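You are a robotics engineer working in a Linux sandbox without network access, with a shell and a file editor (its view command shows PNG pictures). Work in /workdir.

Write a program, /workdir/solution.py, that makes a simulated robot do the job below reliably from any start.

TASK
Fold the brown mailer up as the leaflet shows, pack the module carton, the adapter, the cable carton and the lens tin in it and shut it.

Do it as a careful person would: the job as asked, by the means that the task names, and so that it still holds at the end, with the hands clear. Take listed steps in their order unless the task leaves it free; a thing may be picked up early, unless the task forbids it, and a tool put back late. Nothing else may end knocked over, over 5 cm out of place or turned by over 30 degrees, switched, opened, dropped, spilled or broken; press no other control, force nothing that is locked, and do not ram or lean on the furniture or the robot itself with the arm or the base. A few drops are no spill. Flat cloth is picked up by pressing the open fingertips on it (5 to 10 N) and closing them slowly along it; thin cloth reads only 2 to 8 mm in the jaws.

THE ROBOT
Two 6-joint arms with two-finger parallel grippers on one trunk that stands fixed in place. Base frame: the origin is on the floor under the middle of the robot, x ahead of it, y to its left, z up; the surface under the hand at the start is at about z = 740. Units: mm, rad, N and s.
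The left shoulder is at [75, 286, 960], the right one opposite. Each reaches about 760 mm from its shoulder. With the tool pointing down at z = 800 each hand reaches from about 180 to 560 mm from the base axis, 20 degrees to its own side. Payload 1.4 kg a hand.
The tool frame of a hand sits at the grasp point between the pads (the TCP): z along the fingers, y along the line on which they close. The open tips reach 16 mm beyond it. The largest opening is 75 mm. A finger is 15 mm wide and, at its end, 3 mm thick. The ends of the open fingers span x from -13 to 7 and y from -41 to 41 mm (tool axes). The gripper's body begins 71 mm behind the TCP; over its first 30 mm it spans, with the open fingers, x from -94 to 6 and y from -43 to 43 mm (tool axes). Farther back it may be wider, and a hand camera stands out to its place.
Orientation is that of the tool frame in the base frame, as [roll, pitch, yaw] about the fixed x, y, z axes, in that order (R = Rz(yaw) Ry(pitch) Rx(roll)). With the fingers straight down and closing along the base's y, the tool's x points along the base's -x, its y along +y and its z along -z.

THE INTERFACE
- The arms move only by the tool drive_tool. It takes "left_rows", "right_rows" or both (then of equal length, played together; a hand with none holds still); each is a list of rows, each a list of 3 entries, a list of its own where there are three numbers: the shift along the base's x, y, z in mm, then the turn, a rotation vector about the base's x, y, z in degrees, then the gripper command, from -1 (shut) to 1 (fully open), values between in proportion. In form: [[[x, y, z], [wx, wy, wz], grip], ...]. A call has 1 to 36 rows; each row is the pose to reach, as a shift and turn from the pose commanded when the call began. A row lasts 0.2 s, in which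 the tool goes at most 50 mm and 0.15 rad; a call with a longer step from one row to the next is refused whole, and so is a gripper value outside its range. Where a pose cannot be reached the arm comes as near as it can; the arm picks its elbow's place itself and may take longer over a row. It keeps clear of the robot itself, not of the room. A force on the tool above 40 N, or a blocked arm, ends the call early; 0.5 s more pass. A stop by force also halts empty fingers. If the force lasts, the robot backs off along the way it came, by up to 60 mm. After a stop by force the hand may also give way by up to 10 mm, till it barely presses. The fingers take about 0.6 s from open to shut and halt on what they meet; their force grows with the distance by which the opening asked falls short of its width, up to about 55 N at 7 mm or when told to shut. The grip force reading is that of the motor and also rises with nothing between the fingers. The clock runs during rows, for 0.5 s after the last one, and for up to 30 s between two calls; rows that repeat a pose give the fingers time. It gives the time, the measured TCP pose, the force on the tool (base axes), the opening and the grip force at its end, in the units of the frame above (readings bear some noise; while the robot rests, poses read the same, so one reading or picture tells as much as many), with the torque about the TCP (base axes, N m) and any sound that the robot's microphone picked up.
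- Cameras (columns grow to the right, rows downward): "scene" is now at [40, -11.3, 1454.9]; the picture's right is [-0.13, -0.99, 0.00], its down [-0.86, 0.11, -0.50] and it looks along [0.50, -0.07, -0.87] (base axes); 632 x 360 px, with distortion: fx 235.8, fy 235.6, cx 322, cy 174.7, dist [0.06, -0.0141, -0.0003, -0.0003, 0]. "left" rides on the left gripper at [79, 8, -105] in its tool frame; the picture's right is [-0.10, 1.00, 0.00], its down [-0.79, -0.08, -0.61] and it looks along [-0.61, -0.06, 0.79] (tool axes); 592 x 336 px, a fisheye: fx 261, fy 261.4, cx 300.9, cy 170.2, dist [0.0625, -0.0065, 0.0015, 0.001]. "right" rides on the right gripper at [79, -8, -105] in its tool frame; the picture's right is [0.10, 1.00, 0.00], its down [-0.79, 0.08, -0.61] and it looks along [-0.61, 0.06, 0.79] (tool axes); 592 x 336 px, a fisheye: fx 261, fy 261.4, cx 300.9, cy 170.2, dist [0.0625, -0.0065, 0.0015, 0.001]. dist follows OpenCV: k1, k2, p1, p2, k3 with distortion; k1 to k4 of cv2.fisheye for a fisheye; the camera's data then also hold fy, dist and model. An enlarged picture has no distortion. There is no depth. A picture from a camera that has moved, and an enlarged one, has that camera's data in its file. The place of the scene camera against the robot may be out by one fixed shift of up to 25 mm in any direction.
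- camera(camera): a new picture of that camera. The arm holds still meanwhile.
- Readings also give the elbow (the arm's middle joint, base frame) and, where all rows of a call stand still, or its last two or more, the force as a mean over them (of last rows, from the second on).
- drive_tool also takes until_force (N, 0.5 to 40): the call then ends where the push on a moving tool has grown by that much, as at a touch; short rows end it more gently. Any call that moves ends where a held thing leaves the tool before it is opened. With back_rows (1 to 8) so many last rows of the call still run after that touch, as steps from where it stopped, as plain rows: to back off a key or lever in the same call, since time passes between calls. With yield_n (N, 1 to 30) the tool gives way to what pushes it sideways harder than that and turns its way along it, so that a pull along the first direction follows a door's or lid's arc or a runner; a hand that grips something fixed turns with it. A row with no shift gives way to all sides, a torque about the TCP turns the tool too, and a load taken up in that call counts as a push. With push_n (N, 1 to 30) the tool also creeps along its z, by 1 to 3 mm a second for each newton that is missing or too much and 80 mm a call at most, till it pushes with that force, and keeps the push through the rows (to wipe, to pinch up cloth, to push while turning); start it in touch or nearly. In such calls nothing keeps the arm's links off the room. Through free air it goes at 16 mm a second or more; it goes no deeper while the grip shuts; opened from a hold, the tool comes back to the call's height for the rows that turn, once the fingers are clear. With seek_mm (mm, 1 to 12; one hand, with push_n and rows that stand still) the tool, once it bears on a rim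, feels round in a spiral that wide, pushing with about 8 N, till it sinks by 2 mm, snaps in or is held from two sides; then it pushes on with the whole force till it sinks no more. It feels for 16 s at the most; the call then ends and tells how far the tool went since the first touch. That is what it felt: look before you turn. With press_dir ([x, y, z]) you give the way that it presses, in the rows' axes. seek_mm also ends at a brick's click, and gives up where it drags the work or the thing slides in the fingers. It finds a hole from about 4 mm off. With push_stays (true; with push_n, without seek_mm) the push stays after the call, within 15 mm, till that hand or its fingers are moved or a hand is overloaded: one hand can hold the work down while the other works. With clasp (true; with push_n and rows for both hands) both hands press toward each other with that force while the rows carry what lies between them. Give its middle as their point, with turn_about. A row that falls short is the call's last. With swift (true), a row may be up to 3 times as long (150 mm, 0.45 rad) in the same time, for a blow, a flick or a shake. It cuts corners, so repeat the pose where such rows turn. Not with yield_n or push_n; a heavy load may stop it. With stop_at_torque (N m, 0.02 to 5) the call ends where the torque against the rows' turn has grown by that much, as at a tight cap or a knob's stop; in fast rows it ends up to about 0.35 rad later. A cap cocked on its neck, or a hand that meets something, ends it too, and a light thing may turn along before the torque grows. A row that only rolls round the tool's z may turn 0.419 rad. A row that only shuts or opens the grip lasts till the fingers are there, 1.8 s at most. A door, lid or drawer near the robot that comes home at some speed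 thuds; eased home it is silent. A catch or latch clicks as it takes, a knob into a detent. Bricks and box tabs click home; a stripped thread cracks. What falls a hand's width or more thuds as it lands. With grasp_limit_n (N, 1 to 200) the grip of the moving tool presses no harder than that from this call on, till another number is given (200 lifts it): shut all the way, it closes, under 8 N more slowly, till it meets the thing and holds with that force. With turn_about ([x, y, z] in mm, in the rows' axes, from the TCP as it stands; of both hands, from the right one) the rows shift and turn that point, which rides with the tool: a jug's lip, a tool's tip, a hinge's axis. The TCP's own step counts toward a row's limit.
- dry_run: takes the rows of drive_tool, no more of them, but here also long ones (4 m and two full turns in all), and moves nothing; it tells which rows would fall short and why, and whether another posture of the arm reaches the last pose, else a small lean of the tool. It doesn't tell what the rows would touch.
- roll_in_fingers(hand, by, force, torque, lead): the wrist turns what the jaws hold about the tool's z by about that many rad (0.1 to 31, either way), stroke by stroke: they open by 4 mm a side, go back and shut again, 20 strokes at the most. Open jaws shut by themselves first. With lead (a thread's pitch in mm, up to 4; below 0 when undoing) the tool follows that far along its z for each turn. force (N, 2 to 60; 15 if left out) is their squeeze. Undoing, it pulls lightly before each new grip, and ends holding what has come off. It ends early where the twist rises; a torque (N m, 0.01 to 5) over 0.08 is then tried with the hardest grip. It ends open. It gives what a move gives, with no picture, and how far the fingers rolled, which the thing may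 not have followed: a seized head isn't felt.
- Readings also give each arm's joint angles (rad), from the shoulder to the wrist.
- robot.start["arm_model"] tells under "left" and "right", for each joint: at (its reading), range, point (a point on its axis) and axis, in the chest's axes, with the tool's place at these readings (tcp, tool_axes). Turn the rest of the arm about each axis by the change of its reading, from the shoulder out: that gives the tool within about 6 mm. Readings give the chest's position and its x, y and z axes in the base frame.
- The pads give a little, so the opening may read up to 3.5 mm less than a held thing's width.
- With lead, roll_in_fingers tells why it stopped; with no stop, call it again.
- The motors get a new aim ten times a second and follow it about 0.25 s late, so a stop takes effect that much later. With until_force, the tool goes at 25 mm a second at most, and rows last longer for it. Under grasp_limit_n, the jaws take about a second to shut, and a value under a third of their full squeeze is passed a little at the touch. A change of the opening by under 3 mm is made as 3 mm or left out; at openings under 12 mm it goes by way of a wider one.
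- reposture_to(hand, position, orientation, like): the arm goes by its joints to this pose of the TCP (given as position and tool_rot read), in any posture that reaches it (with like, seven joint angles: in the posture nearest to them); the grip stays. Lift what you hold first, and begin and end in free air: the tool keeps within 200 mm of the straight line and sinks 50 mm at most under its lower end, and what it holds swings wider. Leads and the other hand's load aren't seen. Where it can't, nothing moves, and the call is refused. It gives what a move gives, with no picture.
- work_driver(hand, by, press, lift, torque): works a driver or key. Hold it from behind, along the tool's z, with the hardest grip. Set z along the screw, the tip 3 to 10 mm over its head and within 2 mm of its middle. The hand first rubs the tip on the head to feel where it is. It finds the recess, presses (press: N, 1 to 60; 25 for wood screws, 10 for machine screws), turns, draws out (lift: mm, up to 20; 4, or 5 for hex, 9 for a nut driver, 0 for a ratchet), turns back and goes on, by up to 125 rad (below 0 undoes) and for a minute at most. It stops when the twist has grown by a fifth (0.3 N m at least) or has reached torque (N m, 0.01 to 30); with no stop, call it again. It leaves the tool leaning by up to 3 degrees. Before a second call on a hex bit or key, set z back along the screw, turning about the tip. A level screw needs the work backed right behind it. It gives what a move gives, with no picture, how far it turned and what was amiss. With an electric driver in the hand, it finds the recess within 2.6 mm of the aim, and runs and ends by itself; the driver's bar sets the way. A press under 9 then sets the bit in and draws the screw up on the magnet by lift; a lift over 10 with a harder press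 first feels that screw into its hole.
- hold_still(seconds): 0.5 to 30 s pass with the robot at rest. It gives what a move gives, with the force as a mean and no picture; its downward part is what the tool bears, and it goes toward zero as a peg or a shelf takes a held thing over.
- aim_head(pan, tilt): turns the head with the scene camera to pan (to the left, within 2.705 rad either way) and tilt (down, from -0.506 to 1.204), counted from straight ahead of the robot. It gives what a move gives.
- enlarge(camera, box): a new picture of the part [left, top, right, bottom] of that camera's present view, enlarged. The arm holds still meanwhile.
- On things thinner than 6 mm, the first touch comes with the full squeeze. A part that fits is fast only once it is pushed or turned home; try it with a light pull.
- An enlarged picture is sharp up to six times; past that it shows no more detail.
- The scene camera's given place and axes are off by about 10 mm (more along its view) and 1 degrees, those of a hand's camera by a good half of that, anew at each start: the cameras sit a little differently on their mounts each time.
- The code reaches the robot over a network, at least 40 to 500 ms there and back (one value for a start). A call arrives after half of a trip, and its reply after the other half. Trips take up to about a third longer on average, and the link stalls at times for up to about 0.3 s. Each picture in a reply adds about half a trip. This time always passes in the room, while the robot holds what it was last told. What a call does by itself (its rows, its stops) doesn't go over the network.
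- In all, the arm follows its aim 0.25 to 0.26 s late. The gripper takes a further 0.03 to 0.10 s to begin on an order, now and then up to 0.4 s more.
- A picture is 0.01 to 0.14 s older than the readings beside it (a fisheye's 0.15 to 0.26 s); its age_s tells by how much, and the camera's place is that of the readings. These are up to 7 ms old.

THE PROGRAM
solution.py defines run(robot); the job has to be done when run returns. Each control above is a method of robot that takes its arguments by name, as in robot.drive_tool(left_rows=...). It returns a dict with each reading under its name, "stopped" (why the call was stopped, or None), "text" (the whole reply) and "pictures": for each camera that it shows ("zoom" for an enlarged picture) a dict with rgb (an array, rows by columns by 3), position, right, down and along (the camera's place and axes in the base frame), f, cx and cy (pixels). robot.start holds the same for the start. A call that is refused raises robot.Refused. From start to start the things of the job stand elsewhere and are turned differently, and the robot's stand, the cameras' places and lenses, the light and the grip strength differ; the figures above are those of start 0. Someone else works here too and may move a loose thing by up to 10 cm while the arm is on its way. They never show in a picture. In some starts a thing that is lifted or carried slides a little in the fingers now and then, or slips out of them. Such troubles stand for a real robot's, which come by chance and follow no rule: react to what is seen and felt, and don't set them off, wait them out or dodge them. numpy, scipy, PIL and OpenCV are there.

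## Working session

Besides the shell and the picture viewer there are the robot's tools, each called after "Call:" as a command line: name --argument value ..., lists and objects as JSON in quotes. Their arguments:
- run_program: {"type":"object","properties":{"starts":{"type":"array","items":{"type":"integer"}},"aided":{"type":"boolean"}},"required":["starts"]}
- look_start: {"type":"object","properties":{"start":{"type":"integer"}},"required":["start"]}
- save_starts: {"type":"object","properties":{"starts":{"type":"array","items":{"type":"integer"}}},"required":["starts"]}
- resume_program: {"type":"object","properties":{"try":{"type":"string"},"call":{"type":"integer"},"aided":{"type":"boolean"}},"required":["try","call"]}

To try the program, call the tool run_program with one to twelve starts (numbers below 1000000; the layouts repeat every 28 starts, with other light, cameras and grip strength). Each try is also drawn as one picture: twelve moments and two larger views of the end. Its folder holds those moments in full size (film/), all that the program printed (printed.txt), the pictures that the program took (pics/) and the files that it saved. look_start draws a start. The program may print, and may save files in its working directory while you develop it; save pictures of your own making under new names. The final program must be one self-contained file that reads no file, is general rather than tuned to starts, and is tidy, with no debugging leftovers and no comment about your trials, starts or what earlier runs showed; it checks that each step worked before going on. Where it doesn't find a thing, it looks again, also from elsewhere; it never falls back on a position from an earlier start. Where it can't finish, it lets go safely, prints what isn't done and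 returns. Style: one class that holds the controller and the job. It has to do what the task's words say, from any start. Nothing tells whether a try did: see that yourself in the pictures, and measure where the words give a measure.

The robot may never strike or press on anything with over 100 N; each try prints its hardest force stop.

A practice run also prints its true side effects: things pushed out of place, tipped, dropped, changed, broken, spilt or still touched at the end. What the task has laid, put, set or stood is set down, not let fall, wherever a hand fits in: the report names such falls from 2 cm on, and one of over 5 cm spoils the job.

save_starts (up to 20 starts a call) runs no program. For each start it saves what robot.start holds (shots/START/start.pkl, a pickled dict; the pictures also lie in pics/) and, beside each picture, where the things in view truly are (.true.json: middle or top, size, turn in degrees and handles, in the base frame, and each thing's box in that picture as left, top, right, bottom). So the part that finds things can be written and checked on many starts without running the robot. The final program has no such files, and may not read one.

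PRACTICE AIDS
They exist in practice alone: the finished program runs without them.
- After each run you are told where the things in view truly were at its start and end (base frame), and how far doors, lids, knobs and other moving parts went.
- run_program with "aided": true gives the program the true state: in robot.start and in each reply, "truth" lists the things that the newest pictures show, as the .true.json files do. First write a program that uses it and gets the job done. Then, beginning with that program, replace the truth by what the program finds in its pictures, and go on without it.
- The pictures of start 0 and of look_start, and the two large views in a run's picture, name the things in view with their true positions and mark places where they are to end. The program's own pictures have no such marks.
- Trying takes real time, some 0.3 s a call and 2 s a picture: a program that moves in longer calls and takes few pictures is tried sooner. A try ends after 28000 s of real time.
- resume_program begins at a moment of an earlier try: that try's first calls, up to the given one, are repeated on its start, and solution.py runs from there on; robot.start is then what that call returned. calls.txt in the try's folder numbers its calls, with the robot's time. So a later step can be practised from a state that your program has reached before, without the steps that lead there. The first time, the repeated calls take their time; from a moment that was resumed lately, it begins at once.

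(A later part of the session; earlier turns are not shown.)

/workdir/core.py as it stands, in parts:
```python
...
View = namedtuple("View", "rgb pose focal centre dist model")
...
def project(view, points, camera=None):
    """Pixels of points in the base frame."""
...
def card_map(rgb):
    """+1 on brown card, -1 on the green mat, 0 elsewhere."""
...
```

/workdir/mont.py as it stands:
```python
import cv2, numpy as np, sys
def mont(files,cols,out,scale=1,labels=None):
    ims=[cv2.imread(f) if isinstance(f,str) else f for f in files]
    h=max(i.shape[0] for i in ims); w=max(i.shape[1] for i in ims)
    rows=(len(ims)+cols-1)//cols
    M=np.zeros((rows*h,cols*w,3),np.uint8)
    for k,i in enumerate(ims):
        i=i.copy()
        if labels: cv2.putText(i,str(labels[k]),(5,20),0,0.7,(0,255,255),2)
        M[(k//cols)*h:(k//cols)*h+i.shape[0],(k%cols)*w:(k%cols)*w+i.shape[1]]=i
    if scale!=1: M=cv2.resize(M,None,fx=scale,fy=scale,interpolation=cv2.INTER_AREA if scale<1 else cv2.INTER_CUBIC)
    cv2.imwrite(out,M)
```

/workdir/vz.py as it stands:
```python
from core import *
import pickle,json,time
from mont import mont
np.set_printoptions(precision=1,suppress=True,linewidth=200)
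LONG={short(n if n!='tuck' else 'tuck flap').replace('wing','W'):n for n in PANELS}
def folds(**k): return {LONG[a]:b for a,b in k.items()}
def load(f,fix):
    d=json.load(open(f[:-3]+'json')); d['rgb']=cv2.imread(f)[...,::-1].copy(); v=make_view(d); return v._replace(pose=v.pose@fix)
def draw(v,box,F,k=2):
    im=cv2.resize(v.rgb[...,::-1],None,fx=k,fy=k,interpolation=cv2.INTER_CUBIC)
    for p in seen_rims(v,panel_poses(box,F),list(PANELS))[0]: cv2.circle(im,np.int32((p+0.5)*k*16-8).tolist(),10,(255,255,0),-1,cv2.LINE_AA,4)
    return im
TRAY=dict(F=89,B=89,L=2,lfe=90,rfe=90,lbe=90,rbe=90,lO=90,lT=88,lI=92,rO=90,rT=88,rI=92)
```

Call:
run_program --starts '[7,1,13,21,24,5,12,15]' --aided true

```text
start 7: the program ran to its end; ended at 75 s after 41 calls; force stops 0; side effects: none; picture: runs/055_start7/film.png
truly, at the start (base frame, mm): brown mailer middle [457.0, -149.0, 741.0], turned -82.0 degrees; module carton middle [434.0, 144.0, 752.0], turned 95.0 degrees; brown mailer inside top [461.0, -148.0, 743.0], turned -82.0 degrees; adapter middle [546.0, 165.0, 749.0], turned -14.0 degrees; cable carton middle [726.0, -362.0, 748.0], turned -165.0 degrees; lens tin middle [604.0, -345.0, 750.0], turned -71.0 degrees; power lead middle [455.0, 452.0, 742.0]; power lead middle [455.0, 357.0, 742.0]; brown mailer right front ear middle [390.0, -279.0, 741.0], turned to -0.0 degrees (shut 90.0, open 0.0); power plug middle [569.0, 428.0, 746.0], turned -90.0 degrees; power plug middle [569.0, 382.0, 746.0], turned -90.0 degrees; power plug middle [569.0, 477.0, 746.0], turned -90.0 degrees; power plug middle [569.0, 333.0, 746.0], turned -90.0 degrees; power plug middle [569.0, 525.0, 746.0], turned -90.0 degrees; brown mailer right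 inner wall middle [483.0, -338.0, 741.0], turned to 0.0 degrees (shut 90.0, open 0.0); brown mailer right wall top middle [479.0, -307.0, 741.0], turned to 0.0 degrees (shut 90.0, open 0.0)
truly, at the end (base frame, mm): brown mailer middle [457.0, -149.0, 741.0], turned -82.0 degrees; module carton middle [434.0, 144.0, 752.0], turned 95.0 degrees; brown mailer inside top [461.0, -148.0, 743.0], turned -82.0 degrees; adapter middle [546.0, 165.0, 749.0], turned -14.0 degrees; cable carton middle [726.0, -362.0, 748.0], turned -165.0 degrees; lens tin middle [604.0, -345.0, 750.0], turned -71.0 degrees; brown mailer right lid wing middle [640.0, -232.0, 741.0], turned to 0.0 degrees (shut 90.0, open 0.0); brown mailer right back ear middle [557.0, -256.0, 741.0], turned to 0.0 degrees (shut 90.0, open 0.0); brown mailer right inner wall middle [483.0, -338.0, 741.0], turned to 0.0 degrees (shut 90.0, open 0.0); brown mailer right wall top middle [479.0, -307.0, 741.0], turned to 0.0 degrees (shut 90.0, open 0.0); brown mailer right outer wall middle [474.0, -275.0, 741.0], turned to -0.0 degrees (shut 90.0, open 0.0); brown mailer lid middle [624.0, -125.0, 741.0], turned to -0.0 degrees (shut 90.0, open 0.0); brown mailer tuck flap middle [704.0, -114.0, 741.0], turned to -0.0 degrees (shut 90.0, open 0.0); power lead middle [455.0, 357.0, 742.0]; power lead middle [455.0, 452.0, 742.0]; brown mailer back wall middle [542.0, -137.0, 741.0], turned to -0.0 degrees (shut 90.0, open 0.0)
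truly, parts that move: brown mailer right front ear turns from 90 (shut) to 0 (open) degrees: -0 at the start, -0 to -0 on the way, -0 at the end; brown mailer right inner wall turns from 90 (shut) to 0 (open) degrees: 0 at the start, 0 to 0 on the way, 0 at the end; brown mailer right wall top turns from 90 (shut) to 0 (open) degrees: 0 at the start, 0 to 0 on the way, 0 at the end; brown mailer right outer wall turns from 90 (shut) to 0 (open) degrees: -0 at the start, -0 to -0 on the way, -0 at the end; brown mailer front wall turns from 90 (shut) to 0 (open) degrees: 0 at the start, 0 to 0 on the way, 0 at the end; brown mailer left inner wall turns from 90 (shut) to 0 (open) degrees: 0 at the start, 0 to 0 on the way, 0 at the end; brown mailer left wall top turns from 90 (shut) to 0 (open) degrees: 0 at the start, 0 to 0 on the way, 0 at the end; brown mailer left outer wall turns from 90 (shut) to 0 (open) degrees: -0 at the start, -0 to -0 on the way, -0 at the end
[27] calibration 12 1.32 [3.36, 1.51, 1.12] [-0.05, -0.17, 1.42] [449.13, -146.17] -81.65
[27] calibration 15 1.28 [3.52, 1.55, 1.14] [-0.31, -0.05, 1.37] [445.99, -146.55] -81.68
truth ([457.0, -149.0, 741.0], -82.0)
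MARK cal call 29 clock 47.0
module carton (0, 2) [434.0, 144.0, 752.0] [434.0, 144.0, 752.0]
adapter (0, 1) [546.0, 165.0, 749.0] [546.0, 165.0, 749.0]
cable carton (45, 2) [726.0, -362.0, 748.0] [726.0, -362.0, 748.0]
Traceback (most recent call last):
  File "solution.py", line 927, in run
  File "solution.py", line 972, in experiment
  File "solution.py", line 613, in route
<run_path>.Trouble: the right hand cannot reach [ 593. -349.  857.]
real time 61 cpu 7

start 1: the program ran to its end; ended at 86 s after 46 calls; force stops 0; side effects: none; picture: runs/055_start1/film.png
truly, at the start (base frame, mm): brown mailer middle [480.0, -51.0, 741.0], turned 58.0 degrees; module carton middle [521.0, 236.0, 752.0], turned -141.0 degrees; brown mailer inside top [476.0, -49.0, 743.0], turned 58.0 degrees; adapter middle [720.0, 74.0, 749.0], turned 66.0 degrees; cable carton middle [653.0, -279.0, 748.0], turned 140.0 degrees; lens tin middle [410.0, -397.0, 750.0], turned -25.0 degrees; brown mailer lid middle [336.0, 39.0, 741.0], turned to -0.0 degrees (shut 90.0, open 0.0); brown mailer tuck flap middle [268.0, 82.0, 741.0], turned to -0.0 degrees (shut 90.0, open 0.0); brown mailer left inner wall middle [378.0, -213.0, 741.0], turned to 0.0 degrees (shut 90.0, open 0.0); brown mailer left wall top middle [395.0, -186.0, 741.0], turned to 0.0 degrees (shut 90.0, open 0.0); brown mailer right lid wing middle [393.0, 131.0, 741.0], turned to 0.0 degrees (shut 90.0, open 0.0); brown mailer left outer wall middle [412.0, -159.0, 741.0], turned to -0.0 degrees (shut 90.0, open 0.0); brown mailer back wall middle [407.0, -6.0, 741.0], turned to -0.0 degrees (shut 90.0, open 0.0); brown mailer left back ear middle [345.0, -108.0, 741.0], turned to 0.0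 degrees (shut 90.0, open 0.0); brown mailer left lid wing middle [278.0, -52.0, 741.0], turned to 0.0 degrees (shut 90.0, open 0.0); brown mailer right back ear middle [472.0, 95.0, 741.0], turned to 0.0 degrees (shut 90.0, open 0.0)
truly, at the end (base frame, mm): brown mailer middle [480.0, -51.0, 741.0], turned 58.0 degrees; module carton middle [521.0, 236.0, 752.0], turned -141.0 degrees; brown mailer inside top [476.0, -49.0, 743.0], turned 58.0 degrees; adapter middle [720.0, 74.0, 749.0], turned 66.0 degrees; cable carton middle [653.0, -279.0, 748.0], turned 140.0 degrees; lens tin middle [410.0, -397.0, 750.0], turned -25.0 degrees; power lead middle [455.0, 407.0, 742.0]; brown mailer left inner wall middle [378.0, -213.0, 741.0], turned to 0.0 degrees (shut 90.0, open 0.0); power lead middle [455.0, 502.0, 742.0]; brown mailer left wall top middle [395.0, -186.0, 741.0], turned to 0.0 degrees (shut 90.0, open 0.0); brown mailer left outer wall middle [412.0, -159.0, 741.0], turned to -0.0 degrees (shut 90.0, open 0.0); brown mailer left back ear middle [345.0, -108.0, 741.0], turned to 0.0 degrees (shut 90.0, open 0.0); brown mailer left front ear middle [487.0, -197.0, 741.0], turned to -0.0 degrees (shut 90.0, open 0.0); brown mailer right lid wing middle [393.0, 131.0, 741.0], turned to 0.0 degrees (shut 90.0, open 0.0); brown mailer tuck flap middle [268.0, 82.0, 741.0], turned to -0.0 degrees (shut 90.0, open 0.0); power plug middle [569.0, 383.0, 746.0], turned -90.0 degrees
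truly, parts that move: brown mailer lid turns from 90 (shut) to 0 (open) degrees: -0 at the start, -0 to -0 on the way, -0 at the end; brown mailer tuck flap turns from 90 (shut) to 0 (open) degrees: -0 at the start, -0 to -0 on the way, -0 at the end; brown mailer left inner wall turns from 90 (shut) to 0 (open) degrees: 0 at the start, 0 to 0 on the way, 0 at the end; brown mailer left wall top turns from 90 (shut) to 0 (open) degrees: 0 at the start, 0 to 0 on the way, 0 at the end; brown mailer right lid wing turns from 90 (shut) to 0 (open) degrees: 0 at the start, 0 to 0 on the way, 0 at the end; brown mailer left outer wall turns from 90 (shut) to 0 (open) degrees: -0 at the start, -0 to -0 on the way, -0 at the end; brown mailer back wall turns from 90 (shut) to 0 (open) degrees: -0 at the start, -0 to -0 on the way, -0 at the end; brown mailer left back ear turns from 90 (shut) to 0 (open) degrees: 0 at the start, 0 to 0 on the way, 0 at the end
[28] calibration 15 0.62 [-2.63, -2.1, -0.57] [-1.15, 1.31, -0.52] [480.85, -55.79] 57.52
[28] calibration 16 0.68 [-2.68, -2.1, -0.58] [-1.18, 1.35, -0.54] [480.67, -56.56] 57.44
truth ([480.0, -51.0, 741.0], 58.0)
MARK cal call 30 clock 53.5
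module carton (0, 1) [521.0, 236.0, 752.0] [521.0, 236.0, 752.0]
adapter (60, 3) [720.0, 74.0, 749.0] [720.0, 74.0, 749.0]
cable carton (30, 2) [653.0, -279.0, 748.0] [653.0, -279.0, 748.0]
lens tin (0, 0) [410.0, -397.0, 750.0] [410.0, -397.0, 750.0]
real time 74 cpu 7

start 13: the program ran to its end; ended at 80 s after 46 calls; force stops 0; side effects: none; picture: runs/055_start13/film.png
truly, at the start (base frame, mm): brown mailer middle [503.0, 30.0, 741.0], turned 37.0 degrees; module carton middle [586.0, 377.0, 752.0], turned -170.0 degrees; brown mailer inside top [501.0, 33.0, 743.0], turned 37.0 degrees; adapter middle [720.0, 334.0, 749.0], turned 64.0 degrees; cable carton middle [665.0, -188.0, 748.0], turned 9.0 degrees; lens tin middle [520.0, -236.0, 750.0], turned -85.0 degrees; brown mailer left inner wall middle [351.0, -86.0, 741.0], turned to 0.0 degrees (shut 90.0, open 0.0); brown mailer left wall top middle [376.0, -67.0, 741.0], turned to 0.0 degrees (shut 90.0, open 0.0); brown mailer left outer wall middle [402.0, -47.0, 741.0], turned to -0.0 degrees (shut 90.0, open 0.0); brown mailer left front ear middle [459.0, -109.0, 741.0], turned to -0.0 degrees (shut 90.0, open 0.0); brown mailer left back ear middle [357.0, 24.0, 741.0], turned to 0.0 degrees (shut 90.0, open 0.0); power lead middle [455.0, 558.0, 742.0]; brown mailer left lid wing middle [314.0, 100.0, 741.0], turned to 0.0 degrees (shut 90.0, open 0.0); brown mailer front wall middle [555.0, -37.0, 741.0], turned to 0.0 degrees (shut 90.0, open 0.0); brown mailer back wall middle [451.0, 98.0, 741.0], turned to -0.0 degrees (shut 90.0, open 0.0); power lead middle [455.0, 653.0, 742.0]
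truly, at the end (base frame, mm): brown mailer middle [503.0, 30.0, 741.0], turned 37.0 degrees; module carton middle [586.0, 377.0, 752.0], turned -170.0 degrees; brown mailer inside top [501.0, 33.0, 743.0], turned 37.0 degrees; adapter middle [720.0, 334.0, 749.0], turned 64.0 degrees; cable carton middle [665.0, -188.0, 748.0], turned 9.0 degrees; lens tin middle [520.0, -236.0, 750.0], turned -85.0 degrees; brown mailer tuck flap middle [351.0, 229.0, 741.0], turned to -0.0 degrees (shut 90.0, open 0.0); power lead middle [455.0, 558.0, 742.0]; brown mailer lid middle [400.0, 165.0, 741.0], turned to -0.0 degrees (shut 90.0, open 0.0); brown mailer right lid wing middle [486.0, 231.0, 741.0], turned to 0.0 degrees (shut 90.0, open 0.0); brown mailer left lid wing middle [314.0, 100.0, 741.0], turned to 0.0 degrees (shut 90.0, open 0.0); power lead middle [455.0, 653.0, 742.0]; brown mailer left inner wall middle [351.0, -86.0, 741.0], turned to 0.0 degrees (shut 90.0, open 0.0); power plug middle [569.0, 534.0, 746.0], turned -90.0 degrees; brown mailer left front ear middle [459.0, -109.0, 741.0], turned to -0.0 degrees (shut 90.0, open 0.0); brown mailer left wall top middle [376.0, -67.0, 741.0], turned to 0.0 degrees (shut 90.0, open 0.0)
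truly, parts that move: brown mailer left inner wall turns from 90 (shut) to 0 (open) degrees: 0 at the start, 0 to 0 on the way, 0 at the end; brown mailer left wall top turns from 90 (shut) to 0 (open) degrees: 0 at the start, 0 to 0 on the way, 0 at the end; brown mailer left outer wall turns from 90 (shut) to 0 (open) degrees: -0 at the start, -0 to -0 on the way, -0 at the end; brown mailer left front ear turns from 90 (shut) to 0 (open) degrees: -0 at the start, -0 to -0 on the way, -0 at the end; brown mailer left back ear turns from 90 (shut) to 0 (open) degrees: 0 at the start, 0 to 0 on the way, 0 at the end; brown mailer left lid wing turns from 90 (shut) to 0 (open) degrees: 0 at the start, 0 to 0 on the way, 0 at the end; brown mailer front wall turns from 90 (shut) to 0 (open) degrees: 0 at the start, 0 to 0 on the way, 0 at the end; brown mailer back wall turns from 90 (shut) to 0 (open) degrees: -0 at the start, -0 to -0 on the way, -0 at the end
[28] calibration 14 15.76 [-0.1, -1.84, -0.53] [3.23, 1.32, 0.2] [494.86, 24.69] 36.78
[28] calibration 16 0.87 [-0.25, -1.81, -0.55] [3.33, 1.34, 0.17] [493.44, 25.01] 36.82
truth ([503.0, 30.0, 741.0], 37.0)
MARK cal call 30 clock 47.6
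module carton (15, 2) [586.0, 377.0, 752.0] [586.0, 377.0, 752.0]
adapter (45, 3) [720.0, 334.0, 749.0] [720.0, 334.0, 749.0]
cable carton (30, 0) [665.0, -188.0, 748.0] [665.0, -188.0, 748.0]
lens tin (0, 0) [520.0, -236.0, 750.0] [520.0, -236.0, 750.0]
real time 70 cpu 7

start 21: the program ran to its end; ended at 74 s after 45 calls; force stops 0; side effects: none; picture: runs/055_start21/film.png
truly, at the start (base frame, mm): brown mailer middle [389.0, -119.0, 741.0], turned -108.0 degrees; module carton middle [498.0, 149.0, 752.0], turned -65.0 degrees; brown mailer inside top [393.0, -120.0, 743.0], turned -108.0 degrees; adapter middle [727.0, 163.0, 749.0], turned 147.0 degrees; cable carton middle [517.0, -385.0, 748.0], turned -88.0 degrees; lens tin middle [450.0, -445.0, 750.0], turned -79.0 degrees; power lead middle [405.0, 452.0, 742.0]; power lead middle [405.0, 357.0, 742.0]; brown mailer right outer wall middle [351.0, -240.0, 741.0], turned to -0.0 degrees (shut 90.0, open 0.0); power plug middle [519.0, 428.0, 746.0], turned -90.0 degrees; power plug middle [519.0, 477.0, 746.0], turned -90.0 degrees; brown mailer right wall top middle [341.0, -271.0, 741.0], turned to 0.0 degrees (shut 90.0, open 0.0); brown mailer right front ear middle [273.0, -208.0, 741.0], turned to -0.0 degrees (shut 90.0, open 0.0); power plug middle [519.0, 382.0, 746.0], turned -90.0 degrees; power plug middle [519.0, 525.0, 746.0], turned -90.0 degrees; brown mailer right inner wall middle [331.0, -301.0, 741.0], turned to 0.0 degrees (shut 90.0, open 0.0)
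truly, at the end (base frame, mm): brown mailer middle [389.0, -119.0, 741.0], turned -108.0 degrees; module carton middle [498.0, 149.0, 752.0], turned -65.0 degrees; brown mailer inside top [393.0, -120.0, 743.0], turned -108.0 degrees; adapter middle [727.0, 163.0, 749.0], turned 147.0 degrees; cable carton middle [517.0, -385.0, 748.0], turned -88.0 degrees; lens tin middle [450.0, -445.0, 750.0], turned -79.0 degrees; brown mailer right inner wall middle [331.0, -301.0, 741.0], turned to 0.0 degrees (shut 90.0, open 0.0); brown mailer right wall top middle [341.0, -271.0, 741.0], turned to 0.0 degrees (shut 90.0, open 0.0); power lead middle [405.0, 357.0, 742.0]; power lead middle [405.0, 452.0, 742.0]; brown mailer right outer wall middle [351.0, -240.0, 741.0], turned to -0.0 degrees (shut 90.0, open 0.0); brown mailer right front ear middle [273.0, -208.0, 741.0], turned to -0.0 degrees (shut 90.0, open 0.0); brown mailer right back ear middle [433.0, -258.0, 741.0], turned to 0.0 degrees (shut 90.0, open 0.0); power plug middle [519.0, 382.0, 746.0], turned -90.0 degrees; power plug middle [519.0, 428.0, 746.0], turned -90.0 degrees; power plug middle [519.0, 333.0, 746.0], turned -90.0 degrees
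truly, parts that move: brown mailer right outer wall turns from 90 (shut) to 0 (open) degrees: -0 at the start, -0 to -0 on the way, -0 at the end; brown mailer right wall top turns from 90 (shut) to 0 (open) degrees: 0 at the start, 0 to 0 on the way, 0 at the end; brown mailer right front ear turns from 90 (shut) to 0 (open) degrees: -0 at the start, -0 to -0 on the way, -0 at the end; brown mailer right inner wall turns from 90 (shut) to 0 (open) degrees: 0 at the start, 0 to 0 on the way, 0 at the end; brown mailer right back ear turns from 90 (shut) to 0 (open) degrees: 0 at the start, 0 to 0 on the way, 0 at the end; brown mailer left front ear turns from 90 (shut) to 0 (open) degrees: -0 at the start, -0 to -0 on the way, -0 at the end; brown mailer left inner wall turns from 90 (shut) to 0 (open) degrees: 0 at the start, 0 to 0 on the way, 0 at the end; brown mailer left wall top turns from 90 (shut) to 0 (open) degrees: 0 at the start, 0 to 0 on the way, 0 at the end
[27] calibration 14 0.75 [1.83, -1.23, 0.27] [0.18, 0.85, -2.73] [380.68, -122.27] -107.91
[27] calibration 15 0.77 [1.82, -1.15, 0.24] [0.08, 0.9, -2.73] [379.14, -122.4] -107.97
truth ([389.0, -119.0, 741.0], -108.0)
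MARK cal call 29 clock 44.5
module carton (0, 0) [498.0, 149.0, 752.0] [498.0, 149.0, 752.0]
adapter (60, 2) [727.0, 163.0, 749.0] [727.0, 163.0, 749.0]
cable carton (0, 0) [517.0, -385.0, 748.0] [517.0, -385.0, 748.0]
lens tin (0, 0) [450.0, -445.0, 750.0] [450.0, -445.0, 750.0]
real time 63 cpu 7

start 24: the program ran to its end; ended at 91 s after 46 calls; force stops 0; side effects: none; picture: runs/055_start24/film.png
truly, at the start (base frame, mm): brown mailer middle [391.0, 20.0, 741.0], turned -35.0 degrees; module carton middle [301.0, 265.0, 752.0], turned 90.0 degrees; brown mailer inside top [393.0, 23.0, 743.0], turned -35.0 degrees; adapter middle [377.0, 453.0, 749.0], turned -159.0 degrees; cable carton middle [497.0, -197.0, 748.0], turned -33.0 degrees; lens tin middle [316.0, -177.0, 750.0], turned 172.0 degrees; brown mailer left back ear middle [340.0, 158.0, 741.0], turned to 0.0 degrees (shut 90.0, open 0.0); brown mailer left lid wing middle [399.0, 222.0, 741.0], turned to 0.0 degrees (shut 90.0, open 0.0); brown mailer front wall middle [342.0, -50.0, 741.0], turned to 0.0 degrees (shut 90.0, open 0.0); brown mailer left front ear middle [244.0, 19.0, 741.0], turned to -0.0 degrees (shut 90.0, open 0.0); brown mailer left outer wall middle [286.0, 93.0, 741.0], turned to -0.0 degrees (shut 90.0, open 0.0); brown mailer left wall top middle [259.0, 111.0, 741.0], turned to 0.0 degrees (shut 90.0, open 0.0); brown mailer left inner wall middle [233.0, 129.0, 741.0], turned to 0.0 degrees (shut 90.0, open 0.0); brown mailer back wall middle [440.0, 91.0, 741.0], turned to -0.0 degrees (shut 90.0, open 0.0); brown mailer lid middle [487.0, 159.0, 741.0], turned to -0.0 degrees (shut 90.0, open 0.0); brown mailer right front ear middle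 [441.0, -117.0, 741.0], turned to -0.0 degrees (shut 90.0, open 0.0)
truly, at the end (base frame, mm): brown mailer middle [391.0, 20.0, 741.0], turned -35.0 degrees; module carton middle [301.0, 265.0, 752.0], turned 90.0 degrees; brown mailer inside top [393.0, 23.0, 743.0], turned -35.0 degrees; adapter middle [377.0, 453.0, 749.0], turned -159.0 degrees; cable carton middle [497.0, -197.0, 748.0], turned -33.0 degrees; lens tin middle [316.0, -177.0, 750.0], turned 172.0 degrees; power lead middle [355.0, 557.0, 742.0]; brown mailer left lid wing middle [399.0, 222.0, 741.0], turned to 0.0 degrees (shut 90.0, open 0.0); power plug middle [469.0, 533.0, 746.0], turned -90.0 degrees; brown mailer left back ear middle [340.0, 158.0, 741.0], turned to 0.0 degrees (shut 90.0, open 0.0); power lead middle [355.0, 652.0, 742.0]; brown mailer left inner wall middle [233.0, 129.0, 741.0], turned to 0.0 degrees (shut 90.0, open 0.0); power plug middle [469.0, 582.0, 746.0], turned -90.0 degrees; brown mailer left wall top middle [259.0, 111.0, 741.0], turned to 0.0 degrees (shut 90.0, open 0.0); power plug middle [469.0, 628.0, 746.0], turned -90.0 degrees; brown mailer left outer wall middle [286.0, 93.0, 741.0], turned to -0.0 degrees (shut 90.0, open 0.0)
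truly, parts that move: brown mailer left back ear turns from 90 (shut) to 0 (open) degrees: 0 at the start, 0 to 0 on the way, 0 at the end; brown mailer left lid wing turns from 90 (shut) to 0 (open) degrees: 0 at the start, 0 to 0 on the way, 0 at the end; brown mailer front wall turns from 90 (shut) to 0 (open) degrees: 0 at the start, 0 to 0 on the way, 0 at the end; brown mailer left front ear turns from 90 (shut) to 0 (open) degrees: -0 at the start, -0 to -0 on the way, -0 at the end; brown mailer left outer wall turns from 90 (shut) to 0 (open) degrees: -0 at the start, -0 to -0 on the way, -0 at the end; brown mailer left wall top turns from 90 (shut) to 0 (open) degrees: 0 at the start, 0 to 0 on the way, 0 at the end; brown mailer left inner wall turns from 90 (shut) to 0 (open) degrees: 0 at the start, 0 to 0 on the way, 0 at the end; brown mailer back wall turns from 90 (shut) to 0 (open) degrees: -0 at the start, -0 to -0 on the way, -0 at the end
[28] calibration 13 0.62 [0.08, 0.57, 2.42] [-0.66, 2.86, 1.07] [391.02, 15.9] -34.96
[28] calibration 16 0.77 [0.06, 0.58, 2.42] [-0.82, 2.87, 1.1] [388.76, 15.93] -34.91
truth ([391.0, 20.0, 741.0], -35.0)
MARK cal call 30 clock 54.5
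module carton (0, 0) [301.0, 265.0, 752.0] [301.0, 265.0, 752.0]
adapter (0, 1) [377.0, 453.0, 749.0] [377.0, 453.0, 749.0]
cable carton (0, 0) [497.0, -197.0, 748.0] [497.0, -197.0, 748.0]
lens tin (0, 2) [316.0, -177.0, 750.0] [316.0, -177.0, 750.0]
real time 75 cpu 7

start 5: the program ran to its end; ended at 72 s after 46 calls; force stops 0; side effects: none; picture: runs/055_start5/film.png
truly, at the start (base frame, mm): brown mailer middle [468.0, 42.0, 741.0], turned 162.0 degrees; module carton middle [527.0, 389.0, 752.0], turned -85.0 degrees; brown mailer inside top [467.0, 38.0, 743.0], turned 162.0 degrees; adapter middle [626.0, 237.0, 749.0], turned 63.0 degrees; cable carton middle [334.0, -318.0, 748.0], turned -13.0 degrees; lens tin middle [512.0, -352.0, 750.0], turned 46.0 degrees; brown mailer right lid wing middle [313.0, -88.0, 741.0], turned to 0.0 degrees (shut 90.0, open 0.0); power lead middle [405.0, 507.0, 742.0]; brown mailer lid middle [417.0, -120.0, 741.0], turned to -0.0 degrees (shut 90.0, open 0.0); brown mailer tuck flap middle [392.0, -196.0, 741.0], turned to -0.0 degrees (shut 90.0, open 0.0); power lead middle [405.0, 602.0, 742.0]; brown mailer right back ear middle [328.0, -3.0, 741.0], turned to 0.0 degrees (shut 90.0, open 0.0); brown mailer back wall middle [442.0, -40.0, 741.0], turned to -0.0 degrees (shut 90.0, open 0.0); power plug middle [519.0, 532.0, 746.0], turned -90.0 degrees; power plug middle [519.0, 483.0, 746.0], turned -90.0 degrees; power plug middle [519.0, 578.0, 746.0], turned -90.0 degrees
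truly, at the end (base frame, mm): brown mailer middle [468.0, 42.0, 741.0], turned 162.0 degrees; module carton middle [527.0, 389.0, 752.0], turned -85.0 degrees; brown mailer inside top [467.0, 38.0, 743.0], turned 162.0 degrees; adapter middle [626.0, 237.0, 749.0], turned 63.0 degrees; cable carton middle [334.0, -318.0, 748.0], turned -13.0 degrees; lens tin middle [512.0, -352.0, 750.0], turned 46.0 degrees; power lead middle [405.0, 507.0, 742.0]; brown mailer tuck flap middle [392.0, -196.0, 741.0], turned to -0.0 degrees (shut 90.0, open 0.0); power lead middle [405.0, 602.0, 742.0]; brown mailer right front ear middle [379.0, 158.0, 741.0], turned to -0.0 degrees (shut 90.0, open 0.0); power plug middle [519.0, 483.0, 746.0], turned -90.0 degrees; power plug middle [519.0, 532.0, 746.0], turned -90.0 degrees; brown mailer right inner wall middle [285.0, 99.0, 741.0], turned to -0.0 degrees (shut 90.0, open 0.0); brown mailer right lid wing middle [313.0, -88.0, 741.0], turned to 0.0 degrees (shut 90.0, open 0.0); brown mailer lid middle [417.0, -120.0, 741.0], turned to -0.0 degrees (shut 90.0, open 0.0); power plug middle [519.0, 578.0, 746.0], turned -90.0 degrees
truly, parts that move: brown mailer right lid wing turns from 90 (shut) to 0 (open) degrees: 0 at the start, 0 to 0 on the way, 0 at the end; brown mailer lid turns from 90 (shut) to 0 (open) degrees: -0 at the start, -0 to -0 on the way, -0 at the end; brown mailer tuck flap turns from 90 (shut) to 0 (open) degrees: -0 at the start, -0 to -0 on the way, -0 at the end; brown mailer right back ear turns from 90 (shut) to 0 (open) degrees: 0 at the start, 0 to 0 on the way, 0 at the end; brown mailer back wall turns from 90 (shut) to 0 (open) degrees: -0 at the start, -0 to -0 on the way, -0 at the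 end; brown mailer right front ear turns from 90 (shut) to 0 (open) degrees: -0 at the start, -0 to -0 on the way, -0 at the end; brown mailer right inner wall turns from 90 (shut) to 0 (open) degrees: -0 at the start, -0 to -0 on the way, -0 at the end; brown mailer right wall top turns from 90 (shut) to 0 (open) degrees: -0 at the start, -0 to -0 on the way, -0 at the end
[28] calibration 15 0.98 [2.24, -1.12, -3.25] [2.5, 3.11, 5.48] [456.31, 37.35] 161.64
[28] calibration 16 0.98 [2.22, -1.1, -3.25] [2.53, 3.14, 5.52] [454.55, 37.12] 161.58
truth ([468.0, 42.0, 741.0], 162.0)
MARK cal call 30 clock 45.0
module carton (0, 0) [527.0, 389.0, 752.0] [527.0, 389.0, 752.0]
adapter (30, 3) [626.0, 237.0, 749.0] [626.0, 237.0, 749.0]
cable carton (0, 0) [334.0, -318.0, 748.0] [334.0, -318.0, 748.0]
lens tin (0, 0) [512.0, -352.0, 750.0] [512.0, -352.0, 750.0]
real time 63 cpu 7

start 12: the program ran to its end; ended at 81 s after 45 calls; force stops 0; side effects: none; picture: runs/055_start12/film.png
truly, at the start (base frame, mm): brown mailer middle [468.0, -203.0, 741.0], turned -28.0 degrees; module carton middle [370.0, 248.0, 752.0], turned 118.0 degrees; brown mailer inside top [470.0, -199.0, 743.0], turned -28.0 degrees; adapter middle [593.0, 324.0, 749.0], turned 85.0 degrees; cable carton middle [667.0, -380.0, 748.0], turned -92.0 degrees; lens tin middle [345.0, -362.0, 750.0], turned -92.0 degrees; brown mailer left front ear middle [323.0, -222.0, 741.0], turned to -0.0 degrees (shut 90.0, open 0.0); brown mailer left inner wall middle [298.0, -114.0, 741.0], turned to 0.0 degrees (shut 90.0, open 0.0); brown mailer left back ear middle [401.0, -73.0, 741.0], turned to 0.0 degrees (shut 90.0, open 0.0); brown mailer left outer wall middle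 [355.0, -144.0, 741.0], turned to -0.0 degrees (shut 90.0, open 0.0); brown mailer front wall middle [428.0, -278.0, 741.0], turned to 0.0 degrees (shut 90.0, open 0.0); brown mailer left wall top middle [326.0, -129.0, 741.0], turned to 0.0 degrees (shut 90.0, open 0.0); brown mailer left lid wing middle [451.0, -2.0, 741.0], turned to 0.0 degrees (shut 90.0, open 0.0); brown mailer back wall middle [508.0, -127.0, 741.0], turned to -0.0 degrees (shut 90.0, open 0.0); brown mailer right front ear middle [535.0, -333.0, 741.0], turned to -0.0 degrees (shut 90.0, open 0.0); brown mailer lid middle [547.0, -53.0, 741.0], turned to -0.0 degrees (shut 90.0, open 0.0)
truly, at the end (base frame, mm): brown mailer middle [468.0, -203.0, 741.0], turned -28.0 degrees; module carton middle [370.0, 248.0, 752.0], turned 118.0 degrees; brown mailer inside top [470.0, -199.0, 743.0], turned -28.0 degrees; adapter middle [593.0, 324.0, 749.0], turned 85.0 degrees; cable carton middle [667.0, -380.0, 748.0], turned -92.0 degrees; lens tin middle [345.0, -362.0, 750.0], turned -92.0 degrees; power lead middle [405.0, 407.0, 742.0]; power lead middle [405.0, 502.0, 742.0]; brown mailer left front ear middle [323.0, -222.0, 741.0], turned to -0.0 degrees (shut 90.0, open 0.0); brown mailer front wall middle [428.0, -278.0, 741.0], turned to 0.0 degrees (shut 90.0, open 0.0); power plug middle [519.0, 383.0, 746.0], turned -90.0 degrees; power plug middle [519.0, 432.0, 746.0], turned -90.0 degrees; power plug middle [519.0, 478.0, 746.0], turned -90.0 degrees; brown mailer left outer wall middle [355.0, -144.0, 741.0], turned to -0.0 degrees (shut 90.0, open 0.0); brown mailer left wall top middle [326.0, -129.0, 741.0], turned to 0.0 degrees (shut 90.0, open 0.0); brown mailer right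 front ear middle [535.0, -333.0, 741.0], turned to -0.0 degrees (shut 90.0, open 0.0)
truly, parts that move: brown mailer left front ear turns from 90 (shut) to 0 (open) degrees: -0 at the start, -0 to -0 on the way, -0 at the end; brown mailer left inner wall turns from 90 (shut) to 0 (open) degrees: 0 at the start, 0 to 0 on the way, 0 at the end; brown mailer left back ear turns from 90 (shut) to 0 (open) degrees: 0 at the start, 0 to 0 on the way, 0 at the end; brown mailer left outer wall turns from 90 (shut) to 0 (open) degrees: -0 at the start, -0 to -0 on the way, -0 at the end; brown mailer front wall turns from 90 (shut) to 0 (open) degrees: 0 at the start, 0 to 0 on the way, 0 at the end; brown mailer left wall top turns from 90 (shut) to 0 (open) degrees: 0 at the start, 0 to 0 on the way, 0 at the end; brown mailer left lid wing turns from 90 (shut) to 0 (open) degrees: 0 at the start, 0 to 0 on the way, 0 at the end; brown mailer back wall turns from 90 (shut) to 0 (open) degrees: -0 at the start, -0 to -0 on the way, -0 at the end
[27] calibration 15 0.75 [2.67, -1.7, 0.73] [1.54, 0.68, -1.26] [454.11, -207.66] -27.96
[27] calibration 15 0.74 [2.66, -1.71, 0.74] [1.45, 0.73, -1.26] [453.01, -208.45] -28.05
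truth ([468.0, -203.0, 741.0], -28.0)
MARK cal call 29 clock 48.9
module carton (0, 2) [370.0, 248.0, 752.0] [370.0, 248.0, 752.0]
adapter (15, 3) [593.0, 324.0, 749.0] [593.0, 324.0, 749.0]
cable carton (30, 1) [667.0, -380.0, 748.0] [667.0, -380.0, 748.0]
lens tin (0, 0) [345.0, -362.0, 750.0] [345.0, -362.0, 750.0]
real time 67 cpu 7

start 15: the program ran to its end; ended at 82 s after 45 calls; force stops 0; side effects: none; picture: runs/055_start15/film.png
truly, at the start (base frame, mm): brown mailer middle [453.0, 117.0, 741.0], turned -70.0 degrees; module carton middle [354.0, 468.0, 752.0], turned -14.0 degrees; brown mailer inside top [456.0, 119.0, 743.0], turned -70.0 degrees; adapter middle [657.0, 350.0, 749.0], turned 175.0 degrees; cable carton middle [403.0, -214.0, 748.0], turned 49.0 degrees; lens tin middle [518.0, -149.0, 750.0], turned 109.0 degrees; brown mailer left front ear middle [333.0, 202.0, 741.0], turned to -0.0 degrees (shut 90.0, open 0.0); brown mailer left inner wall middle [388.0, 298.0, 741.0], turned to 0.0 degrees (shut 90.0, open 0.0); brown mailer left wall top middle [399.0, 268.0, 741.0], turned to 0.0 degrees (shut 90.0, open 0.0); brown mailer left outer wall middle [410.0, 237.0, 741.0], turned to -0.0 degrees (shut 90.0, open 0.0); brown mailer right front ear middle [414.0, -24.0, 741.0], turned to -0.0 degrees (shut 90.0, open 0.0); brown mailer front wall middle [372.0, 88.0, 741.0], turned to 0.0 degrees (shut 90.0, open 0.0); brown mailer left back ear middle [491.0, 258.0, 741.0], turned to 0.0 degrees (shut 90.0, open 0.0); brown mailer right outer wall middle [495.0, -3.0, 741.0], turned to -0.0 degrees (shut 90.0, open 0.0); brown mailer right wall top middle [506.0, -33.0, 741.0], turned to 0.0 degrees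 (shut 90.0, open 0.0); brown mailer right inner wall middle [517.0, -63.0, 741.0], turned to 0.0 degrees (shut 90.0, open 0.0)
truly, at the end (base frame, mm): brown mailer middle [453.0, 117.0, 741.0], turned -70.0 degrees; module carton middle [354.0, 468.0, 752.0], turned -14.0 degrees; brown mailer inside top [456.0, 119.0, 743.0], turned -70.0 degrees; adapter middle [657.0, 350.0, 749.0], turned 175.0 degrees; cable carton middle [403.0, -214.0, 748.0], turned 49.0 degrees; lens tin middle [518.0, -149.0, 750.0], turned 109.0 degrees; brown mailer left inner wall middle [388.0, 298.0, 741.0], turned to 0.0 degrees (shut 90.0, open 0.0); brown mailer left wall top middle [399.0, 268.0, 741.0], turned to 0.0 degrees (shut 90.0, open 0.0); brown mailer left front ear middle [333.0, 202.0, 741.0], turned to -0.0 degrees (shut 90.0, open 0.0); power lead middle [405.0, 557.0, 742.0]; brown mailer left outer wall middle [410.0, 237.0, 741.0], turned to -0.0 degrees (shut 90.0, open 0.0); brown mailer left back ear middle [491.0, 258.0, 741.0], turned to 0.0 degrees (shut 90.0, open 0.0); power lead middle [405.0, 652.0, 742.0]; power plug middle [519.0, 534.0, 746.0], turned -90.0 degrees; power plug middle [519.0, 582.0, 746.0], turned -90.0 degrees; brown mailer front wall middle [372.0, 88.0, 741.0], turned to 0.0 degrees (shut 90.0, open 0.0)
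truly, parts that move: brown mailer left front ear turns from 90 (shut) to 0 (open) degrees: -0 at the start, -0 to -0 on the way, -0 at the end; brown mailer left inner wall turns from 90 (shut) to 0 (open) degrees: 0 at the start, 0 to 0 on the way, 0 at the end; brown mailer left wall top turns from 90 (shut) to 0 (open) degrees: 0 at the start, 0 to 0 on the way, 0 at the end; brown mailer left outer wall turns from 90 (shut) to 0 (open) degrees: -0 at the start, -0 to -0 on the way, -0 at the end; brown mailer right front ear turns from 90 (shut) to 0 (open) degrees: -0 at the start, -0 to -0 on the way, -0 at the end; brown mailer front wall turns from 90 (shut) to 0 (open) degrees: 0 at the start, 0 to 0 on the way, 0 at the end; brown mailer left back ear turns from 90 (shut) to 0 (open) degrees: 0 at the start, 0 to 0 on the way, 0 at the end; brown mailer right outer wall turns from 90 (shut) to 0 (open) degrees: -0 at the start, -0 to -0 on the way, -0 at the end
[27] calibration 14 0.75 [0.05, -0.06, 0.79] [-2.96, -0.38, 2.44] [455.98, 118.3] -70.16
[27] calibration 15 0.82 [-0.03, -0.03, 0.79] [-3.04, -0.39, 2.43] [453.82, 118.46] -70.13
truth ([453.0, 117.0, 741.0], -70.0)
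MARK cal call 29 clock 51.8
module carton (0, 0) [354.0, 468.0, 752.0] [354.0, 468.0, 752.0]
adapter (30, 2) [657.0, 350.0, 749.0] [657.0, 350.0, 749.0]
cable carton (0, 0) [403.0, -214.0, 748.0] [403.0, -214.0, 748.0]
lens tin (0, 0) [518.0, -149.0, 750.0] [518.0, -149.0, 750.0]
real time 68 cpu 7
```

```bash
cd /workdir && cat > t.py <<'E'
from vz import *
ims=[]
for s in (1,21,12):
    out=pickle.load(open(f'runs/055_start{s}/views.pkl','rb'))
    ims+=[o[1][0][...,::-1] for o in out if o[0]=='half']
    print([(o[0],o[1][0].shape,o[1][2]) for o in out][:4])
mont(ims,2,'tmp/a.png',1)
ims=[]
for s in (1,21,12):
    out=pickle.load(open(f'runs/055_start{s}/views.pkl','rb'))
    ims+=[o[1][0][...,::-1] for o in out[3:]]
mont(ims,4,'tmp/b.png',0.62)
E
python3 t.py
```

```text
[('scene', (360, 632, 3), array([294.9, 294.6])), ('half', (357, 632, 3), array([592.3, 592.3])), ('half', (357, 632, 3), array([616.3, 616.3])), ('module carton', (336, 592, 3), array([261. , 261.4]))]
[('scene', (360, 632, 3), array([220.8, 220.7])), ('half', (357, 632, 3), array([597.2, 597.2])), ('half', (357, 632, 3), array([596.8, 596.8])), ('module carton', (336, 592, 3), array([261. , 261.4]))]
[('scene', (360, 632, 3), array([258.4, 258.2])), ('half', (357, 632, 3), array([584.1, 584.1])), ('half', (357, 632, 3), array([595.5, 595.5])), ('module carton', (336, 592, 3), array([261. , 261.4]))]
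```

View /workdir/tmp/a.png

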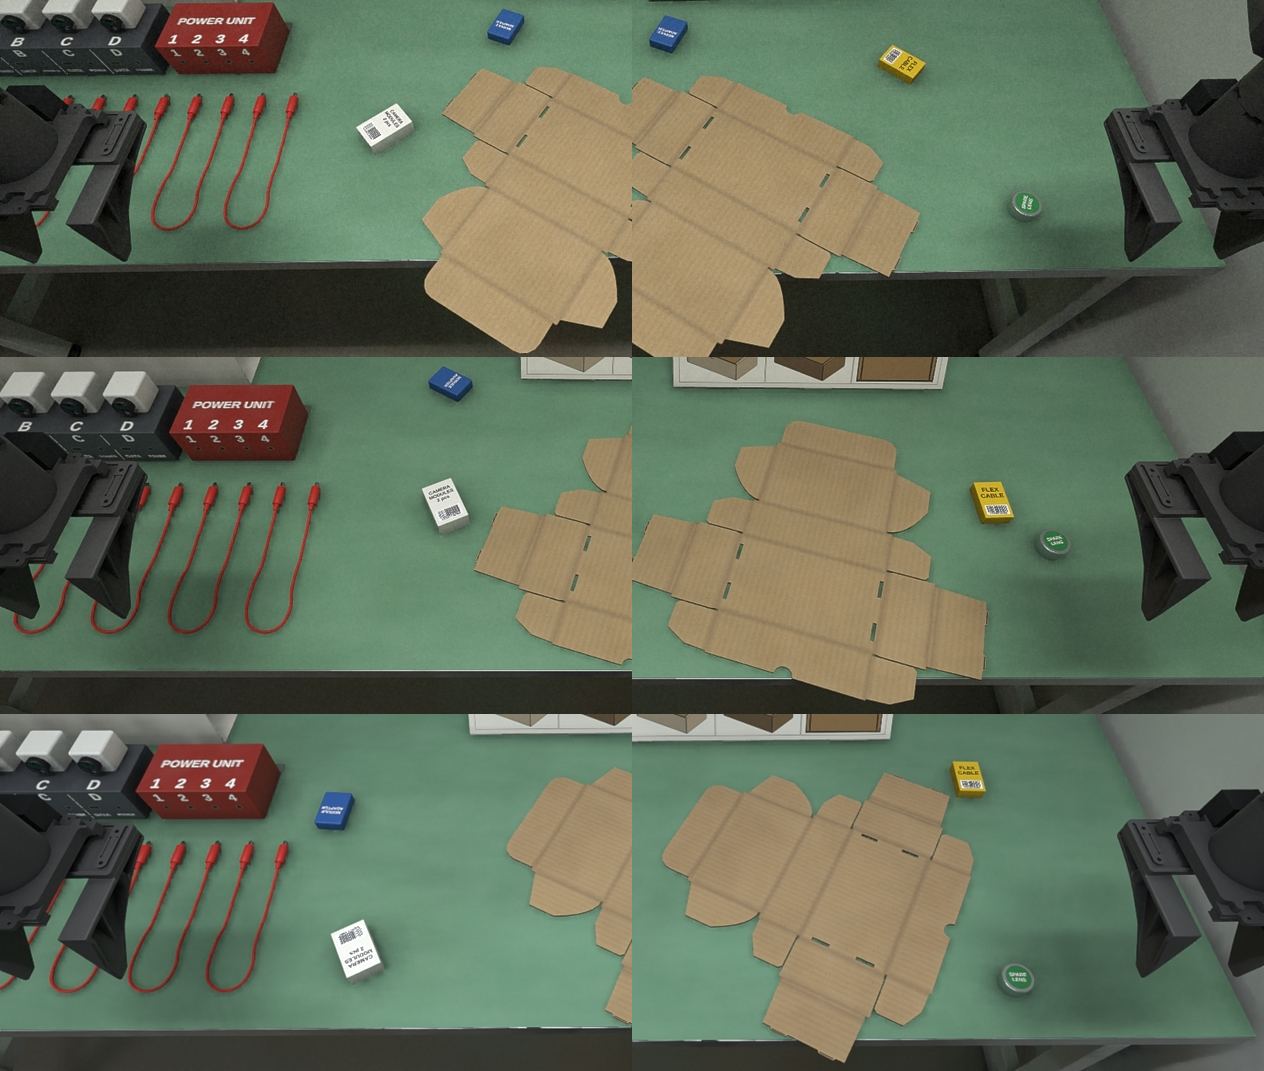

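View /workdir/tmp/b.png

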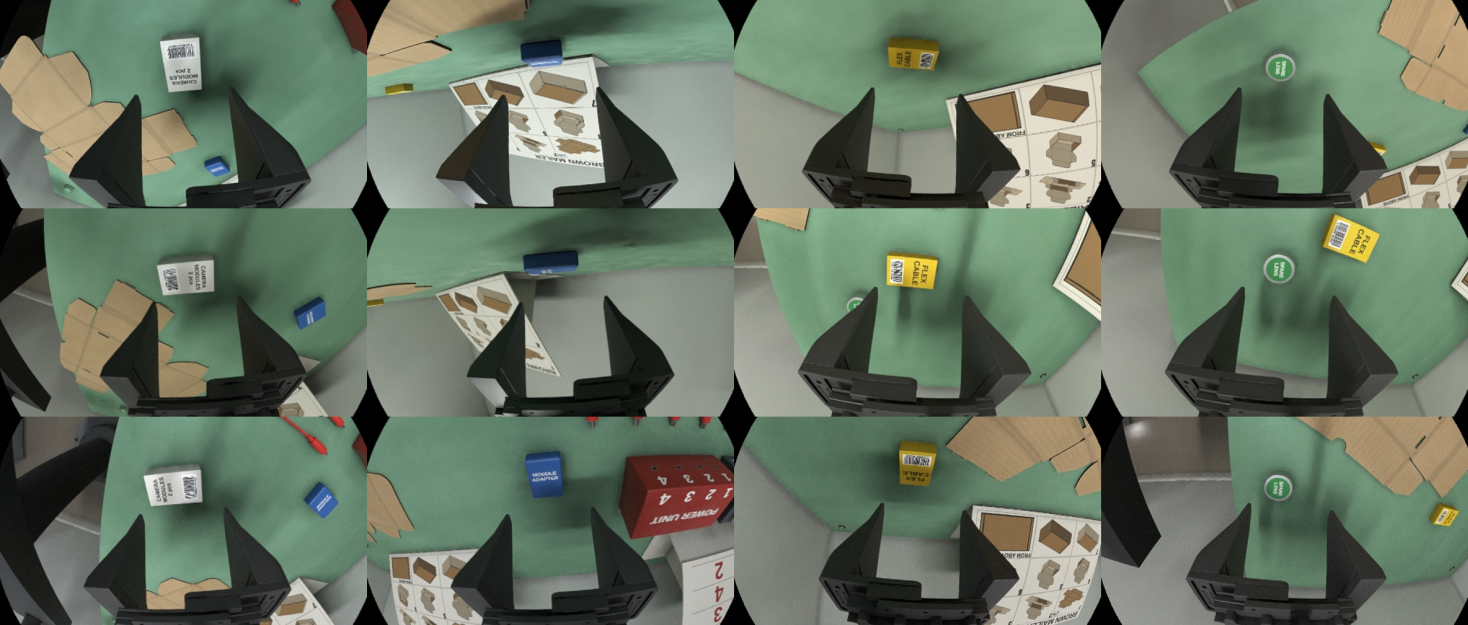

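```bash
cd /workdir && cat > t.py <<'E'
from vz import *
np.set_printoptions(precision=2,suppress=True)
def chroma(rgb):
    l=np.log(cv2.GaussianBlur(rgb.astype(np.float32),(0,0),0.7)+12); c=np.dstack([l[...,0]-l[...,1],l[...,2]-l[...,1],l[...,1]])
    m=np.median(c[card_map(rgb)<0],axis=0); return c-m,m
im=np.full((900,1300,3),255,np.uint8)
def P(a,b,ox=0): return (int(300+a*260),int(420-b*240))
for s in (1,21,12,13,24,5,15):
    out=pickle.load(open(f'runs/055_start{s}/views.pkl','rb'))
    for k,v,T in out[1:]:
        v=View(*v); c,m=chroma(v.rgb)
        if k in('half','adapter'): print(s,k,m,end=' ')
        cs=c.reshape(-1,3)[::7]; col=v.rgb.reshape(-1,3)[::7]
        keep=cs[:,2]>-1.0
        x=np.clip(300+cs[keep,0]*260,0,899).astype(int); y=np.clip(420-cs[keep,1]*240,0,899).astype(int); im[y,x]=col[keep][:,::-1]
        for t in T:
            if t['name']==k:
                u,w=project(v,np.array(t['centre'])+(-8,0,0)).astype(int); cs=c[max(w-35,0):w+35,u-45:u+45].reshape(-1,3); col=v.rgb[max(w-35,0):w+35,u-45:u+45].reshape(-1,3)
                if k in('module carton','lens tin'):
                    x=np.clip(1100+cs[:,0]*260,0,1299).astype(int); y=np.clip((200 if k[0]=='m' else 650)-cs[:,1]*300,0,899).astype(int); im[y,x]=col[:,::-1]
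    print()
for a in np.arange(-1,2.1,0.5): cv2.line(im,P(a,-2),P(a,2),(200,200,200)); cv2.line(im,P(-1.1,a-0.5),P(2,a-0.5),(200,200,200))
cv2.imwrite('tmp/a.png',im)
E
python3 t.py
```

```text
1 half [-0.27 -0.2   5.  ] 1 half [-0.27 -0.21  4.95] 1 adapter [-0.26 -0.17  5.01] 
21 half [-0.27 -0.21  4.94] 21 half [-0.27 -0.21  4.86] 21 adapter [-0.25 -0.2   4.98] 
12 half [-0.28 -0.17  5.01] 12 half [-0.28 -0.18  4.91] 12 adapter [-0.27 -0.17  4.9 ] 
13 half [-0.28 -0.22  4.94] 13 half [-0.28 -0.22  4.91] 13 adapter [-0.29 -0.19  4.97] 
24 half [-0.3  -0.19  4.95] 24 half [-0.3  -0.19  4.92] 24 adapter [-0.26 -0.18  5.05] 
5 half [-0.25 -0.2   4.97] 5 half [-0.25 -0.2   4.91] 5 adapter [-0.21 -0.21  5.01] 
15 half [-0.24 -0.23  5.08] 15 half [-0.24 -0.24  5.07] 15 adapter [-0.24 -0.22  5.02] 
```

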